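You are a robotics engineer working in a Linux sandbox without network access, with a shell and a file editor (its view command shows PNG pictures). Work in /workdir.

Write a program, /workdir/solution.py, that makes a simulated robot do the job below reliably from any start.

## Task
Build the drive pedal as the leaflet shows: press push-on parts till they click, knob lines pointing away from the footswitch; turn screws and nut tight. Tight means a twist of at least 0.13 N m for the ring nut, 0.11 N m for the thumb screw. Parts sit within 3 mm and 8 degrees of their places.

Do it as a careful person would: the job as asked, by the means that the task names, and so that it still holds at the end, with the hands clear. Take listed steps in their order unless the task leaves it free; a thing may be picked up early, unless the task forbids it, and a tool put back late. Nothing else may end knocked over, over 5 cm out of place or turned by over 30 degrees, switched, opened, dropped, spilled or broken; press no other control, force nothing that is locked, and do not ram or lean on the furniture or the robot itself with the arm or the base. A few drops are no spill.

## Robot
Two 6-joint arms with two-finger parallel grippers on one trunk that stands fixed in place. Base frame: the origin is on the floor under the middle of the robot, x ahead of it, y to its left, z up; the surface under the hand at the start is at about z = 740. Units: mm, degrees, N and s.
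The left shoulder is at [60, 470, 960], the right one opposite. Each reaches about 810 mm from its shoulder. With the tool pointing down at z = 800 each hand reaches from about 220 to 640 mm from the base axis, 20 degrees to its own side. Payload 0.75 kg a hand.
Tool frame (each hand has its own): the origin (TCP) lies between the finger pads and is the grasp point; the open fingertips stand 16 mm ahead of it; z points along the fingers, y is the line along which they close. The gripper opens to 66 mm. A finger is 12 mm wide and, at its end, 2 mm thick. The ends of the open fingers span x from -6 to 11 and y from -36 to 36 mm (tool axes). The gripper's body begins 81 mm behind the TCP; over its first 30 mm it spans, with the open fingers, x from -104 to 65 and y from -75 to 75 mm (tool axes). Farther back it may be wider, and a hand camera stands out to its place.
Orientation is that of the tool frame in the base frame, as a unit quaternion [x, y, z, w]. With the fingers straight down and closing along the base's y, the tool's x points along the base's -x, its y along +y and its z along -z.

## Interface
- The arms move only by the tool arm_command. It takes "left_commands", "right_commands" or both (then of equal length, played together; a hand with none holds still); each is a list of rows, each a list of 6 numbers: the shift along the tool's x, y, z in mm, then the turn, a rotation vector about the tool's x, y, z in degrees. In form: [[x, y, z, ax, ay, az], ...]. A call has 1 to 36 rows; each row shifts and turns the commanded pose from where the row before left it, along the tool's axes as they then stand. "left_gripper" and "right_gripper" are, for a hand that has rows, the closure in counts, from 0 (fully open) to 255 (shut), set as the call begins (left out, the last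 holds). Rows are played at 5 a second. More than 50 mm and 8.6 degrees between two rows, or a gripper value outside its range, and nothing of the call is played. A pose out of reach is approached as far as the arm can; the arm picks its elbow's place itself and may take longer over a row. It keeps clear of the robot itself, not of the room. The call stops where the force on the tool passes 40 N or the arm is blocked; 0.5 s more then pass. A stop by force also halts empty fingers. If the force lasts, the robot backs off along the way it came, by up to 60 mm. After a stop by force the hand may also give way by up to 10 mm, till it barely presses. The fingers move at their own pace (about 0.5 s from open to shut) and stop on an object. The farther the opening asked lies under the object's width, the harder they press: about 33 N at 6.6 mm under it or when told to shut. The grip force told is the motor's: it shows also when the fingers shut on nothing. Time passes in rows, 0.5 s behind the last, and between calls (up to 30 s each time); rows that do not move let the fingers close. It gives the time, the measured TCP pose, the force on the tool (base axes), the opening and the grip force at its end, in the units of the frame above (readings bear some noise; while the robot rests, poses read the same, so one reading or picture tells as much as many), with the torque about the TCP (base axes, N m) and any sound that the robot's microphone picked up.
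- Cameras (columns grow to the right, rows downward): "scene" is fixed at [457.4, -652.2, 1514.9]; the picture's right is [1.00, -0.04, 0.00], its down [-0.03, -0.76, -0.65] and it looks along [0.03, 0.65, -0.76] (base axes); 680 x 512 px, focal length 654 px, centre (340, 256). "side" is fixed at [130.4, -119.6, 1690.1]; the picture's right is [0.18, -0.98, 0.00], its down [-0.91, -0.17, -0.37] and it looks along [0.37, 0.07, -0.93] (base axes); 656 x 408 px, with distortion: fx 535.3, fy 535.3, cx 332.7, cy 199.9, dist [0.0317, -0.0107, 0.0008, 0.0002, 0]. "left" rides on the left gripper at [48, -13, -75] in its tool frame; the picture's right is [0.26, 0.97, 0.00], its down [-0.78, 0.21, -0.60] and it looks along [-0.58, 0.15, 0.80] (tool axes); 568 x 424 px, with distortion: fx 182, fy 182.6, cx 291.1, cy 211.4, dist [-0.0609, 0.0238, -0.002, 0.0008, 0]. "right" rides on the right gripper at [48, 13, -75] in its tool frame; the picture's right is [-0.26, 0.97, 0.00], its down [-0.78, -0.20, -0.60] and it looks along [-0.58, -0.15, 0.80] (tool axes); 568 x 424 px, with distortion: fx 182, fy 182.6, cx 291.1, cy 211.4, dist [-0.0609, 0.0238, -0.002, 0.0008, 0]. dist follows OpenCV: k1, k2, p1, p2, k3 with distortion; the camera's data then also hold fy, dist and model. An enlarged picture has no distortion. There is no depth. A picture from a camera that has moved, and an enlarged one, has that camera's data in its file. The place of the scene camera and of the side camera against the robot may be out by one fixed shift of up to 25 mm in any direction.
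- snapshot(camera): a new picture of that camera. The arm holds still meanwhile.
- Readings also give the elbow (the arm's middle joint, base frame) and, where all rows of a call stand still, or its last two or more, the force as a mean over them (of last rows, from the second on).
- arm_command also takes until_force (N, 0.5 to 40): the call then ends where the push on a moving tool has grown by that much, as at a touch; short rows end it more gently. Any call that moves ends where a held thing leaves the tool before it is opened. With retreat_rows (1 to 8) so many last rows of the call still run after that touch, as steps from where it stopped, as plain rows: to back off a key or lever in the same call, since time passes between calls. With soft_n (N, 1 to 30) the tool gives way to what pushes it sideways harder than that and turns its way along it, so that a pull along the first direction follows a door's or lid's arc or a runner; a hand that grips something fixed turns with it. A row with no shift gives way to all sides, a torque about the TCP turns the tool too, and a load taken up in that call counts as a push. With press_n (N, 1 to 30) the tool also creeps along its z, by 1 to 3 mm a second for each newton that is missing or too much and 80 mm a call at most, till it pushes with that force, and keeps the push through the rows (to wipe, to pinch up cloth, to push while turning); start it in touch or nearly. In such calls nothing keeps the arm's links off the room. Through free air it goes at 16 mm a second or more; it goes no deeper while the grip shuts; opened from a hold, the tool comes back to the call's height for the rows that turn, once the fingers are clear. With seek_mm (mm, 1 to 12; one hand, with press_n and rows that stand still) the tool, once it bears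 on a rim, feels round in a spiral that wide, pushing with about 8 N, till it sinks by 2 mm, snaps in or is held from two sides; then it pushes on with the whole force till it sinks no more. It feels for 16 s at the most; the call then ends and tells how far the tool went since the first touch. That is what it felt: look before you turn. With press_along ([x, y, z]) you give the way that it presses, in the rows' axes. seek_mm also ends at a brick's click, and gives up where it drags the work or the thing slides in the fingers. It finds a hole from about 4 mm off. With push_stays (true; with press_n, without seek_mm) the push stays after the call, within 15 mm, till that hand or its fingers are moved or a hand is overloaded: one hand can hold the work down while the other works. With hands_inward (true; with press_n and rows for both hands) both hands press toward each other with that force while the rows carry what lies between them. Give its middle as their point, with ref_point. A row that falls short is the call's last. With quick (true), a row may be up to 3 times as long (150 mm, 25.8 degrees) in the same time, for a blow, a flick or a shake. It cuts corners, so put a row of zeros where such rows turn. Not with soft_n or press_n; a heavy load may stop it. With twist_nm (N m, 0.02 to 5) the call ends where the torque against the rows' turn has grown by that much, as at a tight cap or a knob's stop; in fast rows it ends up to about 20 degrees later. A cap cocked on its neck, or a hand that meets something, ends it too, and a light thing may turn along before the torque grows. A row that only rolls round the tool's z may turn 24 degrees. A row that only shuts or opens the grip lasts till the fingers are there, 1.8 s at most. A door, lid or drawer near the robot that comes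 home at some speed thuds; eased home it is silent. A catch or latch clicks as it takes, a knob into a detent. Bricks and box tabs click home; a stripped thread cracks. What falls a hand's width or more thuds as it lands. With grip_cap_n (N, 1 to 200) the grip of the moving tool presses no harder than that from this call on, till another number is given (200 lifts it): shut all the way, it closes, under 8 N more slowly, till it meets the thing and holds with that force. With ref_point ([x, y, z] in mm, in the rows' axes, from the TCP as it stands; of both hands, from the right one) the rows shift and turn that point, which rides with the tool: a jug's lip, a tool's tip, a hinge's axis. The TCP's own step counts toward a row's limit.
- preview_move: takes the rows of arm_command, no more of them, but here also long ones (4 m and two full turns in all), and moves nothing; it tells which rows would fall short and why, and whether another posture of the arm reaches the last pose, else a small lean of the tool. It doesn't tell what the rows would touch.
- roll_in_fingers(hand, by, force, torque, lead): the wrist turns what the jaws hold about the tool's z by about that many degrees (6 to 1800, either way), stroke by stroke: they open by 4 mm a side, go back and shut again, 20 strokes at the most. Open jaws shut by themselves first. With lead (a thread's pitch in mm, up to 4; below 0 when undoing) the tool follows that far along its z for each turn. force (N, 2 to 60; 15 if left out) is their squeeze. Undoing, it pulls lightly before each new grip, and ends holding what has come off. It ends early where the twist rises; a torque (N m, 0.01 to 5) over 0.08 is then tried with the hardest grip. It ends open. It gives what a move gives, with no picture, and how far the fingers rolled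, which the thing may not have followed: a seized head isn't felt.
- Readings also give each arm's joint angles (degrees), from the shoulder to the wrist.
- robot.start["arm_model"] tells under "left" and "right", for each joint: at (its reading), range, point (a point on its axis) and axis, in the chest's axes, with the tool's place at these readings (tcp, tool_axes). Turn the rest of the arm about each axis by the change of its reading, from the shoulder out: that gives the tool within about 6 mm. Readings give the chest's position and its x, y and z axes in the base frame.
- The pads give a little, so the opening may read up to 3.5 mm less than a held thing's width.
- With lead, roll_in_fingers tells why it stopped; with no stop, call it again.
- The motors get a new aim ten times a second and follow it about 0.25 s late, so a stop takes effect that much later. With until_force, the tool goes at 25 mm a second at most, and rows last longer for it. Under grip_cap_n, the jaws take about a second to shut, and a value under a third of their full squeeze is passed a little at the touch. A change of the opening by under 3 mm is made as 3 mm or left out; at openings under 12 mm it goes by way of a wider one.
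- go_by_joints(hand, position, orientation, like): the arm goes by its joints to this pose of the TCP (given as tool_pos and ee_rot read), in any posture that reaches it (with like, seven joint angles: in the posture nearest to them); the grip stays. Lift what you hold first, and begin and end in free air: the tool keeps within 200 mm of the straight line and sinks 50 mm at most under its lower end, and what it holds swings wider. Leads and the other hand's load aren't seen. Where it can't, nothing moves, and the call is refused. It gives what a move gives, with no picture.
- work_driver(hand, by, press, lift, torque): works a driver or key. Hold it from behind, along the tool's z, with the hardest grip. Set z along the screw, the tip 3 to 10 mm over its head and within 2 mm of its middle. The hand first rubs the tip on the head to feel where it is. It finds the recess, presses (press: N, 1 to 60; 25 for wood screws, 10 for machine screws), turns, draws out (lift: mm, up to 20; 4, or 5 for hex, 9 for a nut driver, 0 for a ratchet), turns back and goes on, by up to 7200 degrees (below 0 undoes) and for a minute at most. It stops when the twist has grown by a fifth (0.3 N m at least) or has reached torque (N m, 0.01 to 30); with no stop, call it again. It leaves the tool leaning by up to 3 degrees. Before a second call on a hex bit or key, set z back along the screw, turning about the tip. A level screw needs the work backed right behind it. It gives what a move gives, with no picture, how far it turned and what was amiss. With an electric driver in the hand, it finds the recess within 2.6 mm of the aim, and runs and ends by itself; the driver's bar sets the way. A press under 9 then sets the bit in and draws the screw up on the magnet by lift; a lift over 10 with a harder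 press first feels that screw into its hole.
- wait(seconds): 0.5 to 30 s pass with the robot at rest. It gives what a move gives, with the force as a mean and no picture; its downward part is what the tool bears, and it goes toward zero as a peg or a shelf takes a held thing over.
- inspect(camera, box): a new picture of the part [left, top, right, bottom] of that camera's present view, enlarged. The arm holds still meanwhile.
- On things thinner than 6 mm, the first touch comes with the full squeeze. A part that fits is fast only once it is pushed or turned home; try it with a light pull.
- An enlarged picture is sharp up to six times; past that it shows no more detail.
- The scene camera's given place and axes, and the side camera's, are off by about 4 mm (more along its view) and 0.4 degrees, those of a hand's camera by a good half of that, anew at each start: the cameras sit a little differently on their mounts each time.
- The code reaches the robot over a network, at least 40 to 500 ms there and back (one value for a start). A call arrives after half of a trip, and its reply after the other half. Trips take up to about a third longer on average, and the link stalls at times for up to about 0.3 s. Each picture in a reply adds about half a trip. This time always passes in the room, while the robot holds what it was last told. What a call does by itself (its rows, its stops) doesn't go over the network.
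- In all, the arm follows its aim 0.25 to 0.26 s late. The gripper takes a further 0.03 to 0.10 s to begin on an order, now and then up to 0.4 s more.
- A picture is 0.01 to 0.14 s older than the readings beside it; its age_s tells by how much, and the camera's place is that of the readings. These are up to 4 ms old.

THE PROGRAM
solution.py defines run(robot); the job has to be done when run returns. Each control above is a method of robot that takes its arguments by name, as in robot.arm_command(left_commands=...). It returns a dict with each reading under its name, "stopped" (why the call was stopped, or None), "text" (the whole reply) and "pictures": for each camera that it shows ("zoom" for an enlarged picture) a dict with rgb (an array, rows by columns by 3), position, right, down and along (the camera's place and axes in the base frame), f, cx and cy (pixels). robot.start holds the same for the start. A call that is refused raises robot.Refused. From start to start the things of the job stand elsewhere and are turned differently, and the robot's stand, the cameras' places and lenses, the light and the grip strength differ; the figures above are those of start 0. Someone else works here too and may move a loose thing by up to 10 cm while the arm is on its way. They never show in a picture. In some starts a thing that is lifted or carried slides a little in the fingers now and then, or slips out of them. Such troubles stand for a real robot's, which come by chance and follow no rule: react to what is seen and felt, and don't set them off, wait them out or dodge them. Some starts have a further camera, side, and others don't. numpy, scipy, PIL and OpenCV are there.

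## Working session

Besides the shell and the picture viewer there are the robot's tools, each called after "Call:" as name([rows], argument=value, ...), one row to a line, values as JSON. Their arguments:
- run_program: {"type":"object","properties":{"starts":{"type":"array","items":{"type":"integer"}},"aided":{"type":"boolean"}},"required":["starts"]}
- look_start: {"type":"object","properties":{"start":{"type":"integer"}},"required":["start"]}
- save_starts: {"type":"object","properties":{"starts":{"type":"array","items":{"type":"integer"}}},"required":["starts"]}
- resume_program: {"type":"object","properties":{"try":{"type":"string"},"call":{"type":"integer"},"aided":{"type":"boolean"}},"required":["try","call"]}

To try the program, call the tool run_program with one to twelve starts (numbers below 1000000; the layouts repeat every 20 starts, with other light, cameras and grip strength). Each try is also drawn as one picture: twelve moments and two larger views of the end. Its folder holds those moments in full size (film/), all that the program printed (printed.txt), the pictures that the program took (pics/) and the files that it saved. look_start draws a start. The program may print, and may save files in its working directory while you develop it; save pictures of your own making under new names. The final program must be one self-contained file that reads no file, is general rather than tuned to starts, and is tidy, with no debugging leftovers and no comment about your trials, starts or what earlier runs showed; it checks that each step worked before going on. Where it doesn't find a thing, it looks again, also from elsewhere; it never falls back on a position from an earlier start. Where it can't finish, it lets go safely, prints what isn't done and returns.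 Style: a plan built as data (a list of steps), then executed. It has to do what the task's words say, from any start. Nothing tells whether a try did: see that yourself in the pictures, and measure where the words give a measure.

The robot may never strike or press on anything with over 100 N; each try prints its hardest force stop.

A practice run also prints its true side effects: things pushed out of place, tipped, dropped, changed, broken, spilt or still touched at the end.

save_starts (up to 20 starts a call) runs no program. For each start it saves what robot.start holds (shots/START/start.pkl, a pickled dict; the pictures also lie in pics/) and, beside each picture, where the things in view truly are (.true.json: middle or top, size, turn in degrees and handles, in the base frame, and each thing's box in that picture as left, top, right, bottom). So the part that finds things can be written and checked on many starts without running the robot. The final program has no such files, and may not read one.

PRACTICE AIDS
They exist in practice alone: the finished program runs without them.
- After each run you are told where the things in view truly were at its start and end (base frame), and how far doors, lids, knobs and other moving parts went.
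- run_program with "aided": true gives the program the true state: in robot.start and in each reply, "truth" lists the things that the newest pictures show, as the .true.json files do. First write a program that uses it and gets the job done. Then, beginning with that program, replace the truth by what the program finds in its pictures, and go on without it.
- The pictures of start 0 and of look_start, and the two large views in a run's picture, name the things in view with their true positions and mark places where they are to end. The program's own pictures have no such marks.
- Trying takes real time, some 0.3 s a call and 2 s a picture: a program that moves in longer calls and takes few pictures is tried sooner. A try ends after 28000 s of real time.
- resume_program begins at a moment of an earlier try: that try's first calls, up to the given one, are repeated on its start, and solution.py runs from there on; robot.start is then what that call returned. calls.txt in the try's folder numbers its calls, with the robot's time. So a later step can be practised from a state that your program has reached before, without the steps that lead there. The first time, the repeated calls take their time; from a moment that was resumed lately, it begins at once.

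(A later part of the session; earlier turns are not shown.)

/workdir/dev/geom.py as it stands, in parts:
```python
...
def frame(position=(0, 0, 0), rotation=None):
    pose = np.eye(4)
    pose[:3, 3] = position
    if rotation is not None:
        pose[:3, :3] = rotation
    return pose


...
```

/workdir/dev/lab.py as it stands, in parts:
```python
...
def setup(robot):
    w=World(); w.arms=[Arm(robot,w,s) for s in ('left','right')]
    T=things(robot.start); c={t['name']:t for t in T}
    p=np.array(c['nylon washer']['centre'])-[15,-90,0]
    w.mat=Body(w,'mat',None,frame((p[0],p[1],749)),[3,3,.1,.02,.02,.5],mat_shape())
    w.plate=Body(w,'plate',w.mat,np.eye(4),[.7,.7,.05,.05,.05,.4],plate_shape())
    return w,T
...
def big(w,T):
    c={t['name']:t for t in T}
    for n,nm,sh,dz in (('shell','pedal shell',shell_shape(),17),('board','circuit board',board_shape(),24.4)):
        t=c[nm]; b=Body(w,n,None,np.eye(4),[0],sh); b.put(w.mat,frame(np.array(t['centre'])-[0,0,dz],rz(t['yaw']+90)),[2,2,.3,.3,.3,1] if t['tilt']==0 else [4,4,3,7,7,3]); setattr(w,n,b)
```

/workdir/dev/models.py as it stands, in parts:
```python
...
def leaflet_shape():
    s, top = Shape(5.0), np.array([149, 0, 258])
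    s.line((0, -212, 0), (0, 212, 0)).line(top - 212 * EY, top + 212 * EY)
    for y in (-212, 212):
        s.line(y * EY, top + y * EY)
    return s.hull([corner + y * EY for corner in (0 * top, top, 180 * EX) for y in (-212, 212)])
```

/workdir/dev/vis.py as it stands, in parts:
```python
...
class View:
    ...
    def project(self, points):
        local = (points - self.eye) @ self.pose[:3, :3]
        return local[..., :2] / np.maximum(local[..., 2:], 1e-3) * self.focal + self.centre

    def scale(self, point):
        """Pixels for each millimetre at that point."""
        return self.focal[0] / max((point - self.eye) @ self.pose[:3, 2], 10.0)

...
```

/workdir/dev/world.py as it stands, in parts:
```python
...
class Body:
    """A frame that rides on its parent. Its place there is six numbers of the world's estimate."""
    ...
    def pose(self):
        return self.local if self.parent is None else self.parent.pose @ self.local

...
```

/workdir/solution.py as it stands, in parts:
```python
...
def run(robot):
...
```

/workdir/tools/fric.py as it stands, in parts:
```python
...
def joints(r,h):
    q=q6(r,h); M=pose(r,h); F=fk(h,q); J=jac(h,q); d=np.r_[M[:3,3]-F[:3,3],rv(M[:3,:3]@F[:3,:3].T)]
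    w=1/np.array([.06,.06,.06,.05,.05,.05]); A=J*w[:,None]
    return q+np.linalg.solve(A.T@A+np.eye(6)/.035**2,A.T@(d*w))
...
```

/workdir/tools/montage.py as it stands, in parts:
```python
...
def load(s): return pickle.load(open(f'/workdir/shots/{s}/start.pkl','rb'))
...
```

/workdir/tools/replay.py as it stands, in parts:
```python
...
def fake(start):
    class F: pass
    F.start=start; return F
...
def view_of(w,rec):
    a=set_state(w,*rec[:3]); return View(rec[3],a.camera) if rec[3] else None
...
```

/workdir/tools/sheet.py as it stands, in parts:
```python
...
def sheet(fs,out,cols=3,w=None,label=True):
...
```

```bash
cd /workdir && cat dev/arm.py
```

```text
from world import *  # DEV


# ---------------------------------------------------------------- the arms

SHOULDERS = {'left': np.array([60.0, 470, 960]), 'right': np.array([60.0, -470, 960])}
UPPER_ARM, FOREARM, WRIST_TO_TOOL = np.array([59.55, 0, 300]), 300.0, 199.7
TIP = frame((3.4, 0, 15))
LOWEST, HIGHEST = np.array([-165, -95, 24, -165, 16, -166.0]), np.array([165, 66, 165, 165, 120, 166.0])
SAG = np.array([0, 0.0029, 0.0015, 0.0027, 0.0027, 0])
STICKING = np.array([0.12, 0.45, 0.28, 0.08, 0.08, 0.08])
STIFFNESS = np.array([43, 265, 227, 78, 37, 10.4]) * 1000 * DEG
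SLACK = np.array([0.2, 0.05])
FULL_OPENING = 66.0


class Trouble(Exception):
    """A step did not go as it should."""


def chain(shoulder, q):
    """A point and the axis of each joint, and the pose of the fingertips."""
    upper = rz(q[0]) @ ry(q[1])
    fore = upper @ ry(q[2] - 90)
    twisted = fore @ rx(q[3])
    tool = twisted @ ry(q[4]) @ rx(q[5]) @ ry(90)
    elbow = shoulder + upper @ UPPER_ARM
    wrist = elbow + FOREARM * fore[:, 0]
    points = np.array([shoulder, shoulder, elbow, wrist, wrist, wrist])
    axes = np.array([EZ, upper[:, 1], upper[:, 1], fore[:, 0], twisted[:, 1], tool[:, 2]])
    return points, axes, frame(wrist + WRIST_TO_TOOL * tool[:, 2], tool) @ TIP


def jacobian(points, axes, pivot):
    return np.vstack([np.cross(axes, pivot - points).T * DEG, axes.T])


def postures(shoulder, poses):
    """The joint angles for fingertip poses; not a number where they are too far."""
    tools = np.asarray(poses) @ inverse(TIP)
    wrist = tools[..., :3, 3] - WRIST_TO_TOOL * tools[..., :3, 2] - shoulder
    waist, out, up = np.arctan2(wrist[..., 1], wrist[..., 0]), np.hypot(wrist[..., 0], wrist[..., 1]), wrist[..., 2]
    span, upper, crook = np.hypot(out, up), norm(UPPER_ARM), math.atan2(UPPER_ARM[0], UPPER_ARM[2])
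    with np.errstate(invalid='ignore'):
        lift = np.arctan2(out, up) - np.arccos((upper ** 2 + span ** 2 - FOREARM ** 2) / (2 * upper * span)) - crook
        elbow = np.pi - np.arccos((upper ** 2 + FOREARM ** 2 - span ** 2) / (2 * upper * FOREARM)) + crook
    pitch = lift + elbow - np.pi / 2
    ahead = np.stack([np.cos(waist) * np.cos(pitch), np.sin(waist) * np.cos(pitch), -np.sin(pitch)], -1)
    aside = np.stack([-np.sin(waist), np.cos(waist), 0 * waist], -1)
    w = np.stack([ahead, aside, np.cross(ahead, aside)], -2) @ tools[..., :3, :3] @ ry(-90)
    return np.stack([waist, lift, elbow, np.arctan2(w[..., 1, 0], -w[..., 2, 0]), np.arccos(w[..., 0, 0].clip(-1, 1)),
                     np.arctan2(w[..., 0, 1], w[..., 0, 2])], -1) / DEG


def leeway(q):
    """How many degrees these postures keep from the nearest limit."""
    return np.nan_to_num(np.minimum(q - LOWEST, HIGHEST - q).min(-1), nan=-90)


def between(start, end, share):
    return nudged(start, difference(end, start) * share)


def eased(length, stride):
    """The shares of a way for rows that start and end gently."""
    count = int(math.ceil(1.4 * length / stride + 0.01))
    even = np.arange(1, count + 1) / count
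    return even - 0.7 * np.sin(2 * np.pi * even) / (2 * np.pi)


class Joints(Body):
    """The fingertips' pose by the motors' readings; its six numbers are the joints' zero errors."""

    def __init__(self, world, side):
        super().__init__(world, side + ' arm', None, np.eye(4), [1.5])
        self.shoulder, self.reading, self.zero = SHOULDERS[side], np.zeros(6), np.zeros(6)

    def slopes(self, pivot):
        slopes = np.zeros((6, len(self.world.cover)))
        slopes[:, self.index] = jacobian(self.points, self.axes, pivot)
        return slopes

    def correct(self, step):
        self.zero = self.zero + step
        self.points, self.axes, self.local = chain(self.shoulder, self.reading + self.zero)


class Arm:
    """One arm with its gripper and camera. Its joints are soft and stick, so it steers them by their readings."""

    def __init__(self, robot, world, side):
        self.robot, self.world, self.side, self.shoulder = robot, world, side, SHOULDERS[side]
        self.signs = np.array([1, 1, 1, 1, 1, 1] if side == 'right' else [-1, 1, 1, -1, 1, -1])
        self.joints = Joints(world, side)
        self.hand = Body(world, side + ' hand', self.joints, np.eye(4), SLACK, palm_shape())
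        self.fingers = [Body(world, side + ' finger', self.hand, np.eye(4), [0], finger_shape(k)) for k in (-1, 1)]
        self.gap, self.aim, self.trim, self.held = -1.0, None, np.zeros((3, 6)), None
        self.read(robot.start)
        self.lens = robot.start['pictures'][side]
        self.camera = Body(world, side + ' camera', self.hand, inverse(self.hand.pose) @ camera_pose(self.lens), [2.5, 0.25])

    @property
    def q(self):
        return self.joints.reading

    @property
    def pose(self):
        return self.hand.pose

    def read(self, reply):
        """Takes the joint angles from a reply, sharpened by the tool's pose in it."""
        q = np.delete(reply[self.side + '_joint angles'], 2) * self.signs
        told = frame(reply[self.side + '_tool_pos'], Rotation.from_quat(reply[self.side + '_ee_rot']).as_matrix()) @ TIP
        points, axes, pose = chain(self.shoulder, q)
        slopes = jacobian(points, axes, pose[:3, 3])
        q = q + np.linalg.solve(slopes.T @ slopes + 2.5 * np.eye(6), slopes.T @ difference(told, pose))
        self.world.fade(self.hand, math.exp(-norm(q - self.q) / 40), SLACK)
        self.joints.reading = q
        self.joints.correct(np.zeros(6))
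        if abs(reply[self.side + '_finger_gap'] - self.gap) > 0.25:
            self.gap = reply[self.side + '_finger_gap']
            for finger, k in zip(self.fingers, (-1, 1)):
                finger.attach(self.hand, frame((0, k * self.gap / 2, 0)), [0.03, 0.15, 0.03, 0.05, 0.05, 0.05])

    def postures(self, poses):
        """The readings at which the fingertips truly have these poses."""
        return postures(self.shoulder, np.asarray(poses) @ inverse(self.hand.local)) - self.joints.zero

    def pose_at(self, q):
        return chain(self.shoulder, q + self.joints.zero)[2] @ self.hand.local

    def aim_for(self, q, ways=np.zeros(6, int), force=np.zeros(3)):
        """The aim that brings the joints to q from these sides, against their weight, friction and a force."""
        points, axes, pose = chain(self.shoulder, q)
        weight = np.cross(points[5] + 95 * axes[5] - points, -EZ)
        sag = SAG * (axes * weight).sum(1)
        torque = (axes * np.cross(pose[:3, 3] - points, force)).sum(1)
        friction = STICKING + [0, 0.55 * abs(sag[1]), 0, 0, 0, 0]
        return q - sag + torque / STIFFNESS + friction * ways + self.trim[ways, np.arange(6)]

    def aims_along(self, path, force=np.zeros(3)):
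        """The aims that lead through the postures and then leave the joints free of strain."""
        steps = np.diff([self.q, *path], axis=0)
        ways = np.where(np.abs(steps) > 0.002, np.sign(steps), 0).astype(int)
        aims = [self.aim_for(q, way, force) for q, way in zip([self.q, *path], [ways[0], *ways])]
        return aims + [aims[-1]] * 2, ways[-1]

    def rows(self, aims):
        """The rows of arm_command that lead through the aims."""
        rows, last = [], chain(self.shoulder, self.aim)[2] @ inverse(TIP)
        for aim in aims:
            start, end = last, chain(self.shoulder, aim)[2] @ inverse(TIP)
            step = difference(end, start)
            count = int(max(norm(step[:3]) / 49, norm(step[3:]) / 8.4)) + 1
            for k in range(1, count + 1):
                pose = between(start, end, k / count)
                row, last = inverse(last) @ pose, pose
                rows.append([float(value) for value in (*row[:3, 3], *turn_vector(row[:3, :3]))])
        self.aim = aims[-1]
        return rows

    def play(self, aims, opening=None, **options):
        play({self: aims}, {self: opening}, **options)

    def anchor(self, q):
        """Goes by the joints to a posture, after which the aim is known again."""
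        aim = self.aim_for(q)
        tool = chain(self.shoulder, aim)[2] @ inverse(TIP)
        self.world.hear(self.robot.go_by_joints(
            hand=self.side, position=tool[:3, 3].tolist(), orientation=Rotation.from_matrix(tool[:3, :3]).as_quat().tolist(),
            like=np.insert(aim * self.signs, 2, 0).tolist()))
        self.aim = aim

    def follow(self, path, opening=None, learn=True):
        aims, ways = self.aims_along(path)
        self.play(aims + [self.aim_for(path[-1])], opening)
        if learn:
            miss = np.clip(path[-1] - self.q, -0.4, 0.4) * np.abs(ways)
            self.trim[ways, np.arange(6)] += 0.5 * miss
            self.trim[0] = (self.trim[1] + self.trim[-1]) / 2

    def straight(self, goal, stride=15.0, start=None):
        """The postures along the straight way of the fingertips."""
        start = self.pose if start is None else start
        step = difference(goal, start)
        path = self.postures([between(start, goal, share) for share in eased(max(norm(step[:3]), 3 * norm(step[3:])), stride)])
        if not leeway(path).min() > -6:
            raise Trouble('the way is out of reach')
        return list(path)

    def settle(self, goal, within=0.3, pivot=None, tries=6):
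        """Corrects with as few joints as will do, till the pivot (or the fingertips) is within so many mm."""
        for _ in range(tries):
            error = difference(goal, self.pose)
            point = self.pose[:3, 3] if pivot is None else apply(self.pose, pivot)
            error[:3] += np.cross(error[3:] * DEG, point - self.pose[:3, 3])
            scale = np.array([1, 1, 0.6, 0.25, 0.25, 0.25])
            print('   settle', error.round(2)) if self.world.verbose > 1 else None  # DEV
            if norm(error * scale) < within:
                return True
            slopes = jacobian(self.joints.points, self.joints.axes, point) * scale[:, None]
            best = (np.inf, None)
            for used in itertools.product((0, 1), repeat=6):
                part = slopes * used
                step = np.linalg.solve(part.T @ part + 1e-3 * np.eye(6), part.T @ (error * scale))
                cost = norm(error * scale - part @ step) ** 2 + np.dot(used, [0.06, 0.1, 0.06, 0.01, 0.01, 0.005])
                best = min(best, (cost, tuple(step)))
            self.follow([self.q + best[1]])
        return False

    def go(self, goal, stride=15.0, within=None, opening=None, pivot=None):
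        self.follow(self.straight(goal, stride), opening)
        if within:
            self.settle(goal, within, pivot)

    def grip(self, opening, **options):
        """Sets the fingers and gives the gap that they come to."""
        self.play([self.aim] * 3, opening, **options)
        return self.gap

    def look(self, point, radius):
        """An enlarged picture of the surroundings of a point."""
        lens, local = self.lens, apply(inverse(self.camera.pose), point)
        matrix = np.array([[lens['f'], 0, lens['cx']], [0, lens.get('fy', lens['f']), lens['cy']], [0, 0, 1]])
        middle = cv2.projectPoints(local[None], np.zeros(3), np.zeros(3), matrix, np.array(lens.get('dist', np.zeros(5))))[0]
        size = np.array(lens['rgb'].shape[1::-1])
        half = size / 2 * np.clip(2 * radius * lens['f'] / max(local[2], 20) / size[1], 1 / 6, 0.9)
        middle = np.clip(middle.ravel(), half + 1, size - half - 1)
        reply = self.robot.inspect(camera=self.side, box=np.r_[middle - half, middle + half].tolist())
        view = View(reply['pictures']['zoom'], self.camera)
        self.world.views.append((self.side, self.q.copy(), self.gap, reply['pictures']['zoom']))  # DEV
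        return view


def play(aims, openings={}, **options):
    """Plays aims on one arm or both together."""
    rows = {arm: arm.rows(aims[arm]) for arm in aims}
    count, any_arm = max(map(len, rows.values())), next(iter(aims))
    for first in range(0, count, 36):
        orders = dict(options)
        for arm in rows:
            orders[arm.side + '_commands'] = (rows[arm] + [[0.0] * 6] * (count - len(rows[arm])))[first:first + 36]
            if openings.get(arm) is not None:
                orders[arm.side + '_gripper'] = int(np.clip(round(255 * (1 - openings[arm] / FULL_OPENING)), 0, 255))
        reply = any_arm.world.hear(any_arm.robot.arm_command(**orders))
        if reply['stopped']:
            for arm in rows:
                arm.aim = arm.aim_for(arm.q)
            any_arm.world.stopped = reply['stopped']
            return
```

```bash
cd /workdir && cat dev/lab.py dev/dv.py tools/replay.py tools/sheet.py solution.py
```

```text
from dv import *
import time
def setup(robot):
    w=World(); w.arms=[Arm(robot,w,s) for s in ('left','right')]
    T=things(robot.start); c={t['name']:t for t in T}
    p=np.array(c['nylon washer']['centre'])-[15,-90,0]
    w.mat=Body(w,'mat',None,frame((p[0],p[1],749)),[3,3,.1,.02,.02,.5],mat_shape())
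    w.plate=Body(w,'plate',w.mat,np.eye(4),[.7,.7,.05,.05,.05,.4],plate_shape())
    return w,T
def facing(arm,point,distance,lean,roll,yaw=0):
    R=tool(heading(point-arm.shoulder)+yaw,lean,roll)
    return frame(point-R@[10,0,distance],R)
def fingers(arm,out=None):
    v=arm.look(apply(arm.pose,(0,0,-14)),max(24,arm.gap*.6))
    m=list(arm.world.fit(v,arm.fingers).values())
    if out is not None: out.append(draw(v,arm.world,1,arm.fingers,text=str(np.round(m,2))))
    return m
def big(w,T):
    c={t['name']:t for t in T}
    for n,nm,sh,dz in (('shell','pedal shell',shell_shape(),17),('board','circuit board',board_shape(),24.4)):
        t=c[nm]; b=Body(w,n,None,np.eye(4),[0],sh); b.put(w.mat,frame(np.array(t['centre'])-[0,0,dz],rz(t['yaw']+90)),[2,2,.3,.3,.3,1] if t['tilt']==0 else [4,4,3,7,7,3]); setattr(w,n,b)
from motion import *
import json,glob,pickle,sys
sys.path.insert(0,'/workdir/tools')
from sheet import sheet
np.set_printoptions(suppress=True,precision=2,linewidth=200)
def draw(view,world,scale=1,only=None,col=(0,255,255),text=None):
    im=cv2.resize(view.rgb[...,::-1],None,fx=scale,fy=scale,interpolation=cv2.INTER_CUBIC)
    for b in only or world.solids():
        if not len(b.shape.points): continue
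        p,t=view.outline(b.shape,b.pose,world.veils(view,b),3000)
        for u in (view.project(p)+.5)*scale-.5:
            cv2.circle(im,(int(round(u[0])),int(round(u[1]))),0 if scale<2 else 1,col,-1)
    if text: cv2.putText(im,text,(4,16),0,.5,(0,255,255),1)
    return im
def things(reply):
    t=reply['truth']; return t['things'] if isinstance(t,dict) else t
def tool(yaw,lean=0,roll=0):
    return rz(yaw)@ry(180-lean)@rz(roll)
import sys; sys.path.insert(0,'/workdir/dev')
from lab import *
def fake(start):
    class F: pass
    F.start=start; return F
def set_state(w,side,q,gap):
    a=[a for a in w.arms if a.side==side][0]
    w.fade(a.hand,math.exp(-norm(q-a.q)/40),SLACK); a.joints.reading=q; a.joints.correct(np.zeros(6))
    if abs(gap-a.gap)>.25:
        a.gap=gap
        for f,k in zip(a.fingers,(-1,1)): f.attach(a.hand,frame((0,k*gap/2,0)),[0.03, 0.15, 0.03, 0.05, 0.05, 0.05])
    return a
def view_of(w,rec):
    a=set_state(w,*rec[:3]); return View(rec[3],a.camera) if rec[3] else None
if __name__=='__main__':
    start,tags,views=pickle.load(open('runs/017_start5/views.pkl','rb'))
    w,T=setup(fake(start)); big(w,T); out=[]
    for t,rec in zip(tags,views):
        if t!='pose': continue
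        v=view_of(w,rec); t0=time.time(); w.fit(v,[w.mat,w.plate,w.shell,w.board])
        print(rec[0][0],w.last,w.arms[rec[0]=='right'].joints.zero,round(time.time()-t0,2)); out.append(draw(v,w))
    for a in w.arms: print(a.camera.local[:3,3],np.sqrt(np.diag(w.cover))[a.camera.index],np.sqrt(np.diag(w.cover))[a.joints.index])
    print(w.mat.pose[:3,3]); pickle.dump(w.cover,open('/dev/null','wb'))
import cv2,glob,numpy as np,sys
def sheet(fs,out,cols=3,w=None,label=True):
    ims=[]
    for f in fs:
        i=cv2.imread(f) if isinstance(f,str) else f.copy()
        if w: i=cv2.resize(i,(w,int(i.shape[0]*w/i.shape[1])),interpolation=cv2.INTER_AREA if w<i.shape[1] else cv2.INTER_CUBIC)
        if label and isinstance(f,str): cv2.putText(i,f.split('/')[-1][:-4],(4,16),0,0.5,(0,255,255),1)
        ims.append(i)
    H=max(i.shape[0] for i in ims); W=max(i.shape[1] for i in ims)
    rows=(len(ims)+cols-1)//cols
    m=np.zeros((rows*H,cols*W,3),np.uint8)
    for k,i in enumerate(ims):
        m[k//cols*H:k//cols*H+i.shape[0],k%cols*W:k%cols*W+i.shape[1]]=i
    cv2.imwrite(out,m)
if __name__=='__main__':
    cols=int(sys.argv[1]); w=int(sys.argv[2])
    sheet(sys.argv[3:],'/workdir/view/s.png',cols,w or None)
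import sys; sys.path.insert(0,'/workdir/dev')
from lab import *
def run(robot):
    w,T=setup(robot); L,R=w.arms; tags=[]; T=list(T)
    w.leaflet=Body(w,'leaflet',None,frame((680,0,740)),[10,40,.5,.1,.5,2],leaflet_shape())
    for a in w.arms: a.anchor(a.postures(rest_pose(a)))
    p=robot.start['pictures']['scene']; H,W=p['rgb'].shape[:2]
    r=robot.inspect(camera='scene',box=[W*.05,H*.05,W*.95,H*.95]); scene=r['pictures']['zoom']
    if len(things(r))>len(T): T=things(r)
    big(w,T)
    for a in w.arms:
        a.grip(30); fingers(a); tags.append('finger'); a.grip(66)
    for a,k in ((L,1),(R,-1)):
        for y,d,rad,way in ((40,300,260,(.5,-.3*k,-1)),(110,220,170,(-.1,-.4*k,-1)),(130,180,140,(.6,.2*k,-1))):
            v=behold([a],apply(w.mat.pose,(0,k*y,0)),d,rad,way=way); tags.append('cal')
            w.fit(v,[w.mat,w.plate,w.shell,w.board])
    v=behold([R],np.array([700,-170,780.]),260,200,way=(1,.5,-1)); tags.append('leaf'); w.fit(v,[w.mat,w.plate]); w.fit(v,[w.leaflet]); print(w.last,w.leaflet.pose[:3,3])
    for arms,pts in (([R],grid((330,450,570,690),(-400,-280,-160,-40))),([L],grid((350,470,640),(80,200)))):
        for x,y in pts:
            v=behold(arms,np.array([x,y,750.]),200,85); tags.append('survey'); w.fit(v,[w.mat,w.plate,w.shell,w.board])
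    for t in T:
        if t['name'] in('pedal shell','circuit board'): continue
        P=np.array(t['centre'],float); un=[]
        for i in range(2):
            v=behold(w.arms if P[1]>-50 else [R],P,125,36 if 'batt' in t['name'] else 25,unlike=un); un.append(P-v.eye); tags.append(t)
    pickle.dump((robot.start,T,scene,tags,w.views),open('views.pkl','wb'))
```

```bash
cd /workdir && ls runs | tail -15 && ls shots | head -30 && cat tools/truths.py && python3 -c "
import pickle,sys
sys.path.insert(0,'dev')
s,T,sc,tags,views=pickle.load(open('runs/019_start20/views.pkl','rb'))
for t in T: print({k:v for k,v in t.items() if k not in ('box',)})
" | cut -c1-260
```

```text
014_start6
015_start5
016_start5
017_start5
018_start3
019_start20
019_start22
019_start26
019_start27
019_start28
019_start29
019_start31
019_start33
019_start35
019_start39
0
1
10
11
12
13
14
15
16
17
18
19
2
3
4
5
6
7
8
9
import json,glob,sys
def truth(s):
    out={}
    for f in glob.glob(f'/workdir/shots/{s}/pics/*.true.json'):
        for t in json.load(open(f))['things']:
            out[(t['name'],tuple(t['centre']))]=t
    return [out[k] for k in sorted(out)]
if __name__=='__main__':
    names=set()
    T={s:truth(s) for s in range(20)}
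    for s in T:
        for t in T[s]: names.add(t['name'])
    for n in sorted(names):
        print(n)
        for s in T:
            print('  ',s,' | '.join(f"{int(t['centre'][0])},{int(t['centre'][1])},{int(t['centre'][2])} y{int(t['yaw'])} t{t['tilt']}" for t in T[s] if t['name']==n), end=';')
        print()
{'name': 'block battery', 'centre': [395.0, 115.0, 753.0], 'size': [48.0, 26.0, 17.0], 'yaw': -48.0, 'tilt': 12, 'foot_top_z': [740.0, 767.0]}
{'name': 'circuit board', 'centre': [530.0, 126.0, 781.0], 'size': [50.0, 122.0, 49.0], 'yaw': -90.0, 'tilt': 0, 'foot_top_z': [757.0, 806.0]}
{'name': 'pedal shell', 'centre': [530.0, 40.0, 766.0], 'size': [58.0, 198.0, 34.0], 'yaw': -90.0, 'tilt': 0, 'foot_top_z': [749.0, 783.0]}
{'name': 'nylon washer', 'centre': [545.0, -150.0, 758.0], 'size': [22.0, 21.0, 3.0], 'yaw': -90.0, 'tilt': 0, 'foot_top_z': [757.0, 760.0]}
{'name': 'transistor', 'centre': [543.0, -234.0, 753.0], 'size': [9.0, 9.0, 16.0], 'yaw': -134.0, 'tilt': 90, 'foot_top_z': [748.0, 759.0]}
{'name': 'transistor', 'centre': [674.0, -280.0, 745.0], 'size': [9.0, 9.0, 16.0], 'yaw': -11.0, 'tilt': 90, 'foot_top_z': [740.0, 749.0]}
{'name': 'transistor', 'centre': [559.0, -125.0, 753.0], 'size': [9.0, 9.0, 16.0], 'yaw': 75.0, 'tilt': 90, 'foot_top_z': [748.0, 759.0]}
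{'name': 'blue capacitor', 'centre': [533.0, -165.0, 754.0], 'size': [10.0, 10.0, 20.0], 'yaw': -156.0, 'tilt': 90, 'foot_top_z': [748.0, 760.0]}
{'name': 'yellow capacitor', 'centre': [615.0, -282.0, 766.0], 'size': [10.0, 10.0, 20.0], 'yaw': -90.0, 'tilt': 0, 'foot_top_z': [756.0, 776.0]}
{'name': 'red lamp', 'centre': [585.0, -308.0, 753.0], 'size': [8.0, 8.0, 28.0], 'yaw': 54.0, 'tilt': 90, 'foot_top_z': [748.0, 758.0]}
{'name': 'ring nut', 'centre': [545.0, -205.0, 761.0], 'size': [20.0, 19.0, 8.0], 'yaw': -90.0, 'tilt': 0, 'foot_top_z': [757.0, 765.0]}
{'name': 'footswitch cap', 'centre': [402.0, -141.0, 751.0], 'size': [22.0, 22.0, 11.0], 'yaw': 76.0, 'tilt': 90, 'foot_top_z': [735.0, 766.0]}
{'name': 'pointer knob', 'centre': [509.0, -202.0, 757.0], 'size': [18.0, 18.0, 17.0], 'yaw': -177.0, 'tilt': 0, 'foot_top_z': [749.0, 766.0]}
{'name': 'pointer knob', 'centre': [424.0, -260.0, 757.0], 'size': [18.0, 18.0, 17.0], 'yaw': 173.0, 'tilt': 0, 'foot_top_z': [749.0, 766.0]}
{'name': 'pointer knob', 'centre': [465.0, -331.0, 757.0], 'size': [18.0, 18.0, 17.0], 'yaw': -53.0, 'tilt': 0, 'foot_top_z': [749.0, 766.0]}
{'name': 'thumb screw', 'centre': [587.0, -227.0, 757.0], 'size': [16.0, 16.0, 20.0], 'yaw': 125.0, 'tilt': 90, 'foot_top_z': [747.0, 767.0]}
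```

View /workdir/start0/pics/000_scene.png

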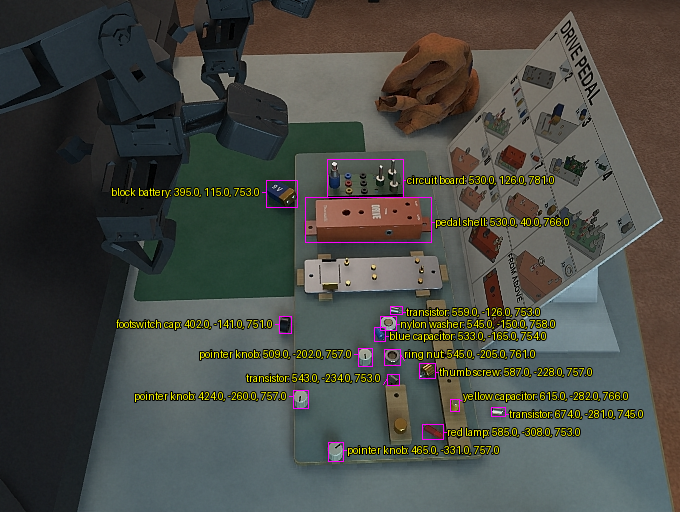

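```bash
cd /workdir && cat > tools/prep.py <<'EOF'
# replays the calibration of the recorded surveys and caches world + views with fixed camera poses
import sys; sys.path.insert(0,'/workdir/tools')
from replay import *
def load(s):
    start,T,scene,tags,views=pickle.load(open(f'/workdir/runs/019_start{s}/views.pkl','rb'))
    w,_=setup(fake(start)); big(w,T)
    w.leaflet=Body(w,'leaflet',None,frame((680,0,740)),[10,40,.5,.1,.5,2],leaflet_shape())
    out=[]
    for t,rec in zip(tags,views):
        v=view_of(w,rec); a=w.arms[rec[0]=='right']
        if t=='finger': w.fit(v,a.fingers)
        else: w.fit(v,[w.mat,w.plate,w.shell,w.board])
        if t=='leaf': w.fit(v,[w.leaflet])
    state={b.name:(b.local.copy()) for b in (w.mat,w.plate,w.shell,w.board,w.leaflet)}
    for a in w.arms: state[a.side]=(a.joints.zero.copy(),a.camera.local.copy())
    pickle.dump((state,w.cover),open(f'/workdir/runs/019_start{s}/cal.pkl','wb'))
    return w
def ready(s):
    start,T,scene,tags,views=pickle.load(open(f'/workdir/runs/019_start{s}/views.pkl','rb'))
    w,_=setup(fake(start)); big(w,T)
    w.leaflet=Body(w,'leaflet',None,frame((680,0,740)),[10,40,.5,.1,.5,2],leaflet_shape())
    state,w.cover=pickle.load(open(f'/workdir/runs/019_start{s}/cal.pkl','rb'))
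    for b in (w.mat,w.plate,w.shell,w.board,w.leaflet): b.local=state[b.name]
    for a in w.arms: a.joints.zero,a.camera.local=state[a.side]; a.hand.local=np.eye(4)
    return w,T,scene,tags,views
STARTS=[20,22,26,27,28,29,31,33,35,39]
if __name__=='__main__':
    for s in map(int,sys.argv[1:]):
        t=time.time(); w=load(s); print(s,w.mat.pose[:3,3],w.arms[1].joints.zero,round(time.time()-t))
EOF
export OMP_NUM_THREADS=1 OPENBLAS_NUM_THREADS=1; (python3 tools/prep.py 20 22 26 27 28 & python3 tools/prep.py 29 31 33 35 39; wait)
```

```text
29 [531.15 -51.16 748.99] [ 0.27  0.02 -0.28  2.13 -1.81  1.13] 4
31 [533.27 -58.11 748.98] [-0.67  0.01 -0.13  2.23 -0.75  1.42] 4
33 [527.45 -63.43 748.98] [-1.11  0.09 -0.14  1.79  1.99 -6.2 ] 3
35 [ 525.19 -112.19  748.93] [ 0.42  0.08  0.11 -1.85  1.27 -1.86] 4
39 [528.83 -61.57 748.9 ] [-0.15  0.15 -0.21 -0.18  1.01  1.88] 3
20 [529.88 -61.02 748.95] [-0.7   0.07 -0.2   1.47  0.84 -2.32] 3
22 [ 530.04 -108.26  748.95] [ 0.49 -0.    0.07 -0.73 -0.62  0.32] 4
26 [525.28 -11.65 748.93] [-1.06 -0.34  0.32  2.3   2.    0.2 ] 4
27 [528.71 -59.06 748.98] [ 0.66  0.53 -0.89 -1.39  1.21  0.52] 4
28 [525.95 -60.8  748.88] [-0.18 -0.18  0.53  0.23  0.51  0.8 ] 4
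```

```bash
cd /workdir && cat > tools/close.py <<'EOF'
import sys; sys.path.insert(0,'/workdir/tools')
from prep import *
name=sys.argv[1]; n=int(sys.argv[2]); out=[]
for s in STARTS:
    w,T,scene,tags,views=ready(s)
    k=0
    for t,rec in zip(tags,views):
        if isinstance(t,dict) and name in t['name']:
            k+=1
            if k%2==0 and len(sys.argv)<4: continue
            v=view_of(w,rec); c=v.project(np.array(t['centre'],float)); r=int(v.scale(np.array(t['centre']))*(32 if 'batt' in name else 17))
            im=cv2.getRectSubPix(v.rgb[...,::-1].copy(),(2*r,2*r),tuple(map(float,c))); im=cv2.resize(im,(200,200),interpolation=cv2.INTER_AREA)
            cv2.putText(im,f"{s} t{t['tilt']} y{t['yaw']:.0f}",(3,12),0,.4,(0,255,255),1); out.append(im)
sheet(out[:n],'/workdir/view/s.png',7)
EOF
python3 tools/close.py transistor 28; cp view/s.png view/a.png; python3 tools/close.py capacitor 21;  cp view/s.png view/b.png
```

```text
(no output)
```

View /workdir/view/a.png

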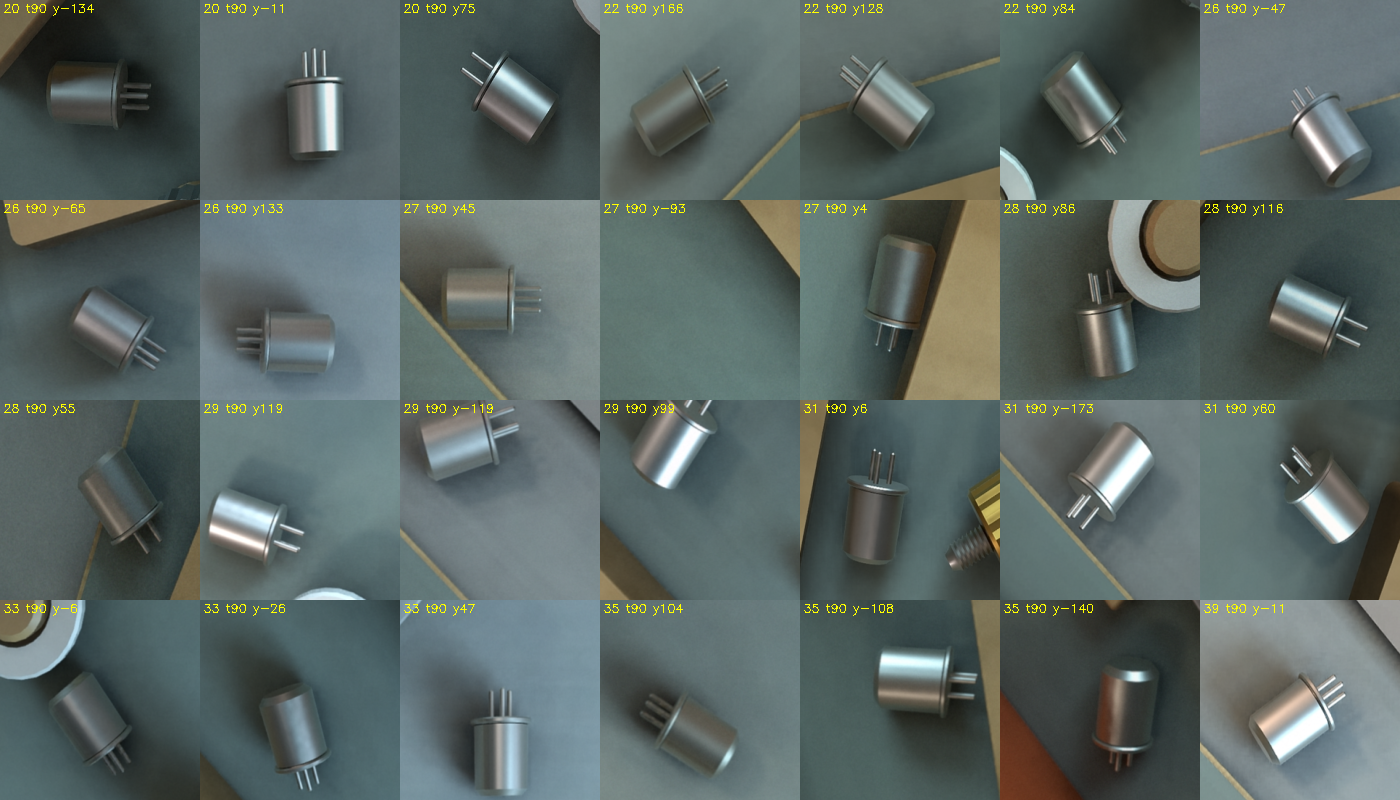

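View /workdir/view/b.png

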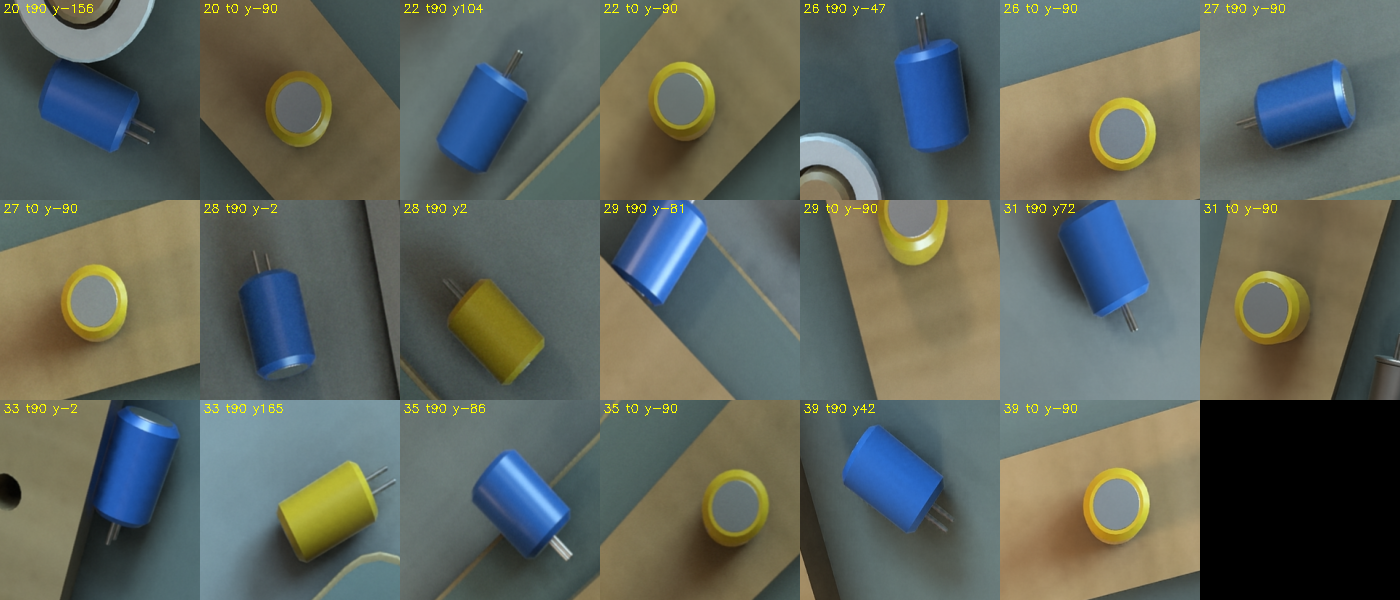

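```bash
cd /workdir && python3 - <<'EOF'
import subprocess,cv2,numpy as np
ims=[]
for n,c in (('lamp',7),('screw',7),('knob',14),('footswitch',7),('batt',7)):
    subprocess.run(['python3','tools/close.py',n,str(c)]); ims.append(cv2.imread('view/s.png'))
cv2.imwrite('view/a.png',np.vstack(ims))
EOF
```

```text
(no output)
```

View /workdir/view/a.png

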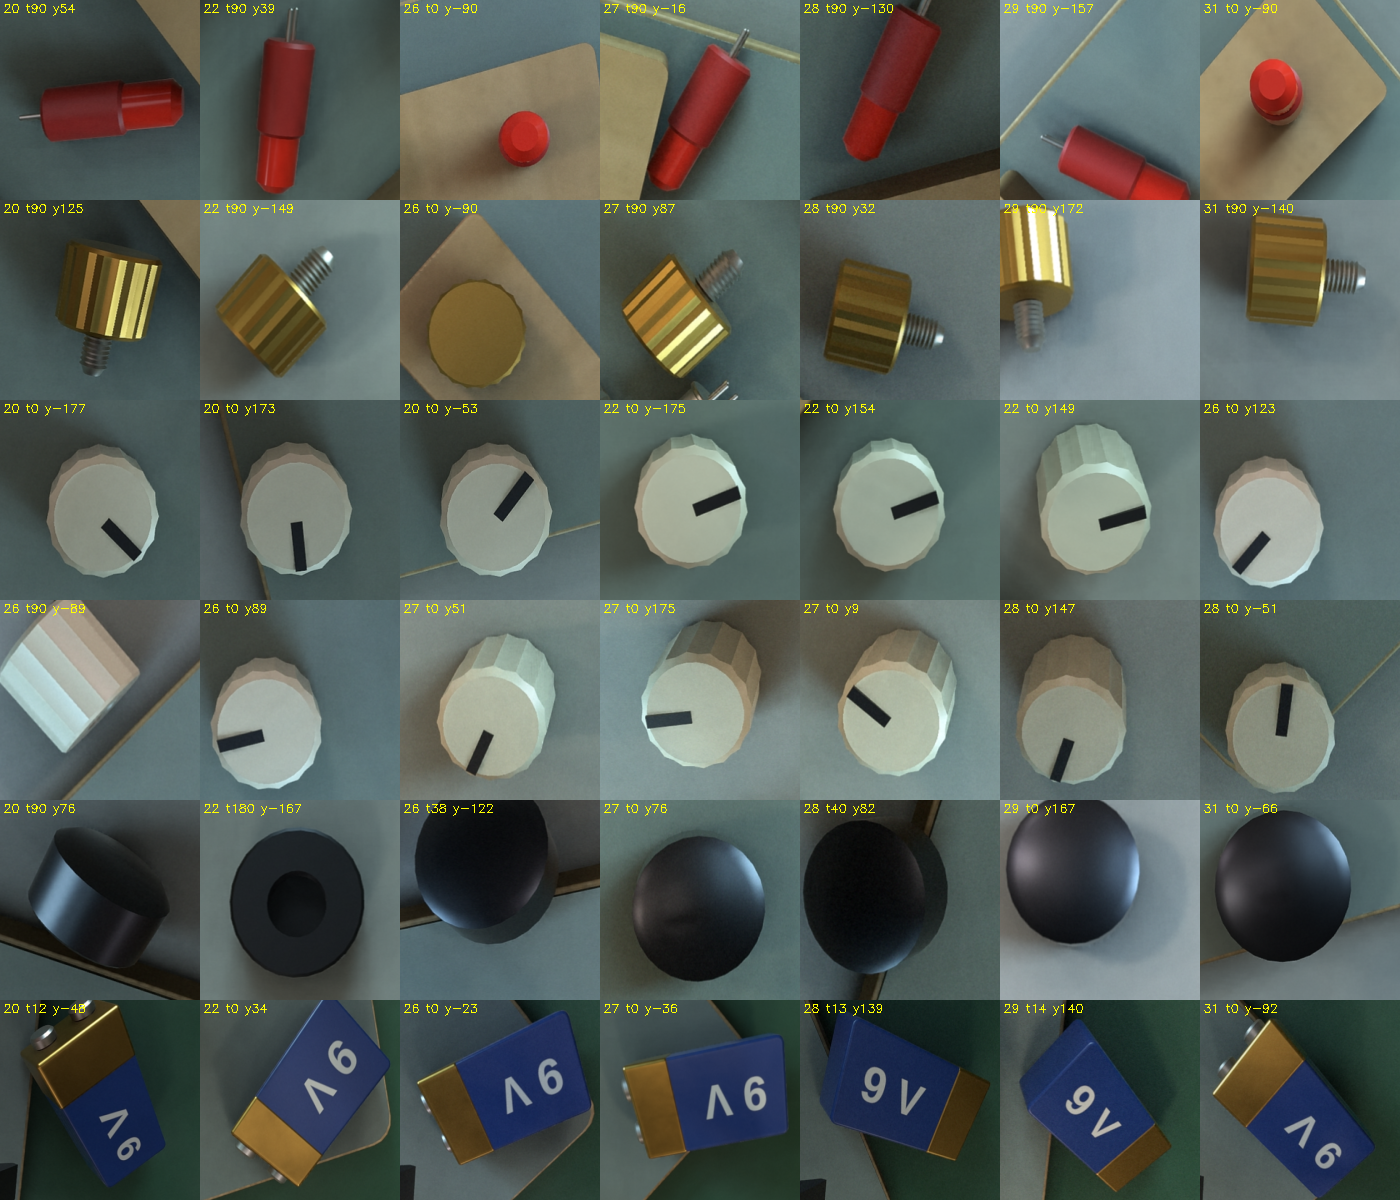

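```bash
cd /workdir && cat tools/geofit.py | head -80
```

```text
import sys; sys.path.insert(0,'/workdir/dev'); sys.path.insert(0,'/workdir/tools')
from dv import *
from models import *
from sheet import sheet
import pickle,os,collections
def things():
    M=frame((530,-60,749))
    return [(mat_shape(),M),(plate_shape(),M.copy()),(shell_shape(),M@frame((0,100,0))),(board_shape(),M@frame((0,186,8)))]
def groups():
    G={}
    for run in ['003_start5','006_start0','006_start1','006_start8','006_start12']:
        for f in sorted(glob.glob(f'/workdir/runs/{run}/pics/*zoom.png')):
            v=load(f); v.f=f; G.setdefault((run,tuple(np.round(v.told[:3,3],-1))),[]).append(v)
    return G
def coarse(vs,th):
    best=[]
    tot=0
    g=np.arange(-36,36.1,1.0); dx,dy=np.meshgrid(g,g); sc=np.zeros(dx.size)
    for v in vs:
        I=v.smooth(2.5); gx=cv2.Sobel(I,-1,1,0)/8; gy=cv2.Sobel(I,-1,0,1)/8
        for s,P in th:
            p,t=visible_edges(v,s,P,th); p=p[::4];t=t[::4]
            if len(p)==0: continue
            u,n=image_normals(v,apply(P,p),t@P[:3,:3].T); z=apply(inverse(v.pose),apply(P,p))[:,2]
            U=(u[:,None]+np.c_[dx.ravel(),dy.ravel()][None]*(v.focal[0]/z)[:,None,None]).astype(np.float32)
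            a=cv2.remap(gx,U[...,0],U[...,1],1)*n[:,0,None,None]+cv2.remap(gy,U[...,0],U[...,1],1)*n[:,1,None,None]
            a=np.linalg.norm(a,axis=2); sc+=(a/(a+3)).sum(0)
    k=sc.argmax(); d=-(vs[0].pose[:3,0]*dx.ravel()[k]+vs[0].pose[:3,1]*dy.ravel()[k])
    for v in vs: v.pose=shifted(v.pose,d)
def fit(vs,th,sched):
    piv=np.array([530,-20,760.])
    for reach in sched:
        L=[]
        for v in vs:
            for s,P in th:
                p,t=visible_edges(v,s,P,th)
                if len(p)==0: continue
                X=apply(P,p); u,n=image_normals(v,X,t@P[:3,:3].T)
                L.append((edge_slopes(v,X,n,piv),)+edge_candidates(v,u,n,reach))
        J,pl,st=[np.vstack(a) for a in zip(*L)]; x=np.zeros(6)
        for sg in np.geomspace(reach/2,max(reach/5,.8),6):
            g,w,top=match(J@x,pl,st,sg); x+=np.linalg.solve(J.T@(J*w[:,None])+np.eye(6)*1e-2,J.T@(w*g))
        C=frame(piv+x[:3],turn(x[3:]))@frame(-piv)
        for v in vs: v.pose=inverse(C)@v.pose
    return top.mean()
if __name__=='__main__':
    th=things(); G=groups()
    cache=pickle.load(open('/tmp/geo.pkl','rb')) if os.path.exists('/tmp/geo.pkl') else {}
    for k,vs in G.items():
        if k in cache:
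            for v in vs: v.pose=cache[k]
            q=fit(vs,th,[5,3])
        else:
            coarse(vs,th); q=fit(vs,th,[24,16,10,6,4,3])
        cache[k]=vs[0].pose; print(k[0],round(q,2),np.round(difference(vs[0].pose,vs[0].told),1))
    pickle.dump(cache,open('/tmp/geo.pkl','wb'))
    R=collections.defaultdict(list)
    for k,vs in G.items():
        for v in vs:
            for i,(s,P) in enumerate(th):
                p,t=visible_edges(v,s,P,th)
                if len(p)==0: continue
                tags=np.array(s.tags+s.mtags)[v.keep]
                X=apply(P,p); u,n=image_normals(v,X,t@P[:3,:3].T); J=edge_slopes(v,X,n,X)[:,:3]; pl,st=edge_candidates(v,u,n,6)
                for tg in set(tags):
                    m=tags==tg
                    if tg[0] in 'cm':
                        c=np.array([float(a) for a in tg.split()[1].split(',')[:2]]); out=unit(np.c_[p[m,:2]-c,0*p[m,0]])
                        R[i,tg].append((np.c_[J[m],(J[m]*out).sum(1)],pl[m],st[m]))
                    else: R[i,tg].append((np.c_[J[m],0*J[m,0]],pl[m],st[m]))
    for (i,tg),L in sorted(R.items()):
        if str(i) not in sys.argv[1]: continue
        J,pl,st=[np.vstack(a) for a in zip(*L)]; x=np.zeros(4)
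        for sg in np.geomspace(3,.8,20):
            g,w,top=match(J@x,pl,st,sg); x+=np.linalg.solve(J.T@(J*w[:,None])+np.eye(4)*3,J.T@(w*g))
        print(i,tg,len(J),'%.2f'%top.mean(),' '.join('%.2f'%a for a in x))
    vs=list(G.values())
    sheet([draw(v,th) for v in (vs[0][0],vs[0][2],vs[0][7],vs[1][1],vs[1][3],vs[3][7])],'/workdir/view/s.png',3)
```

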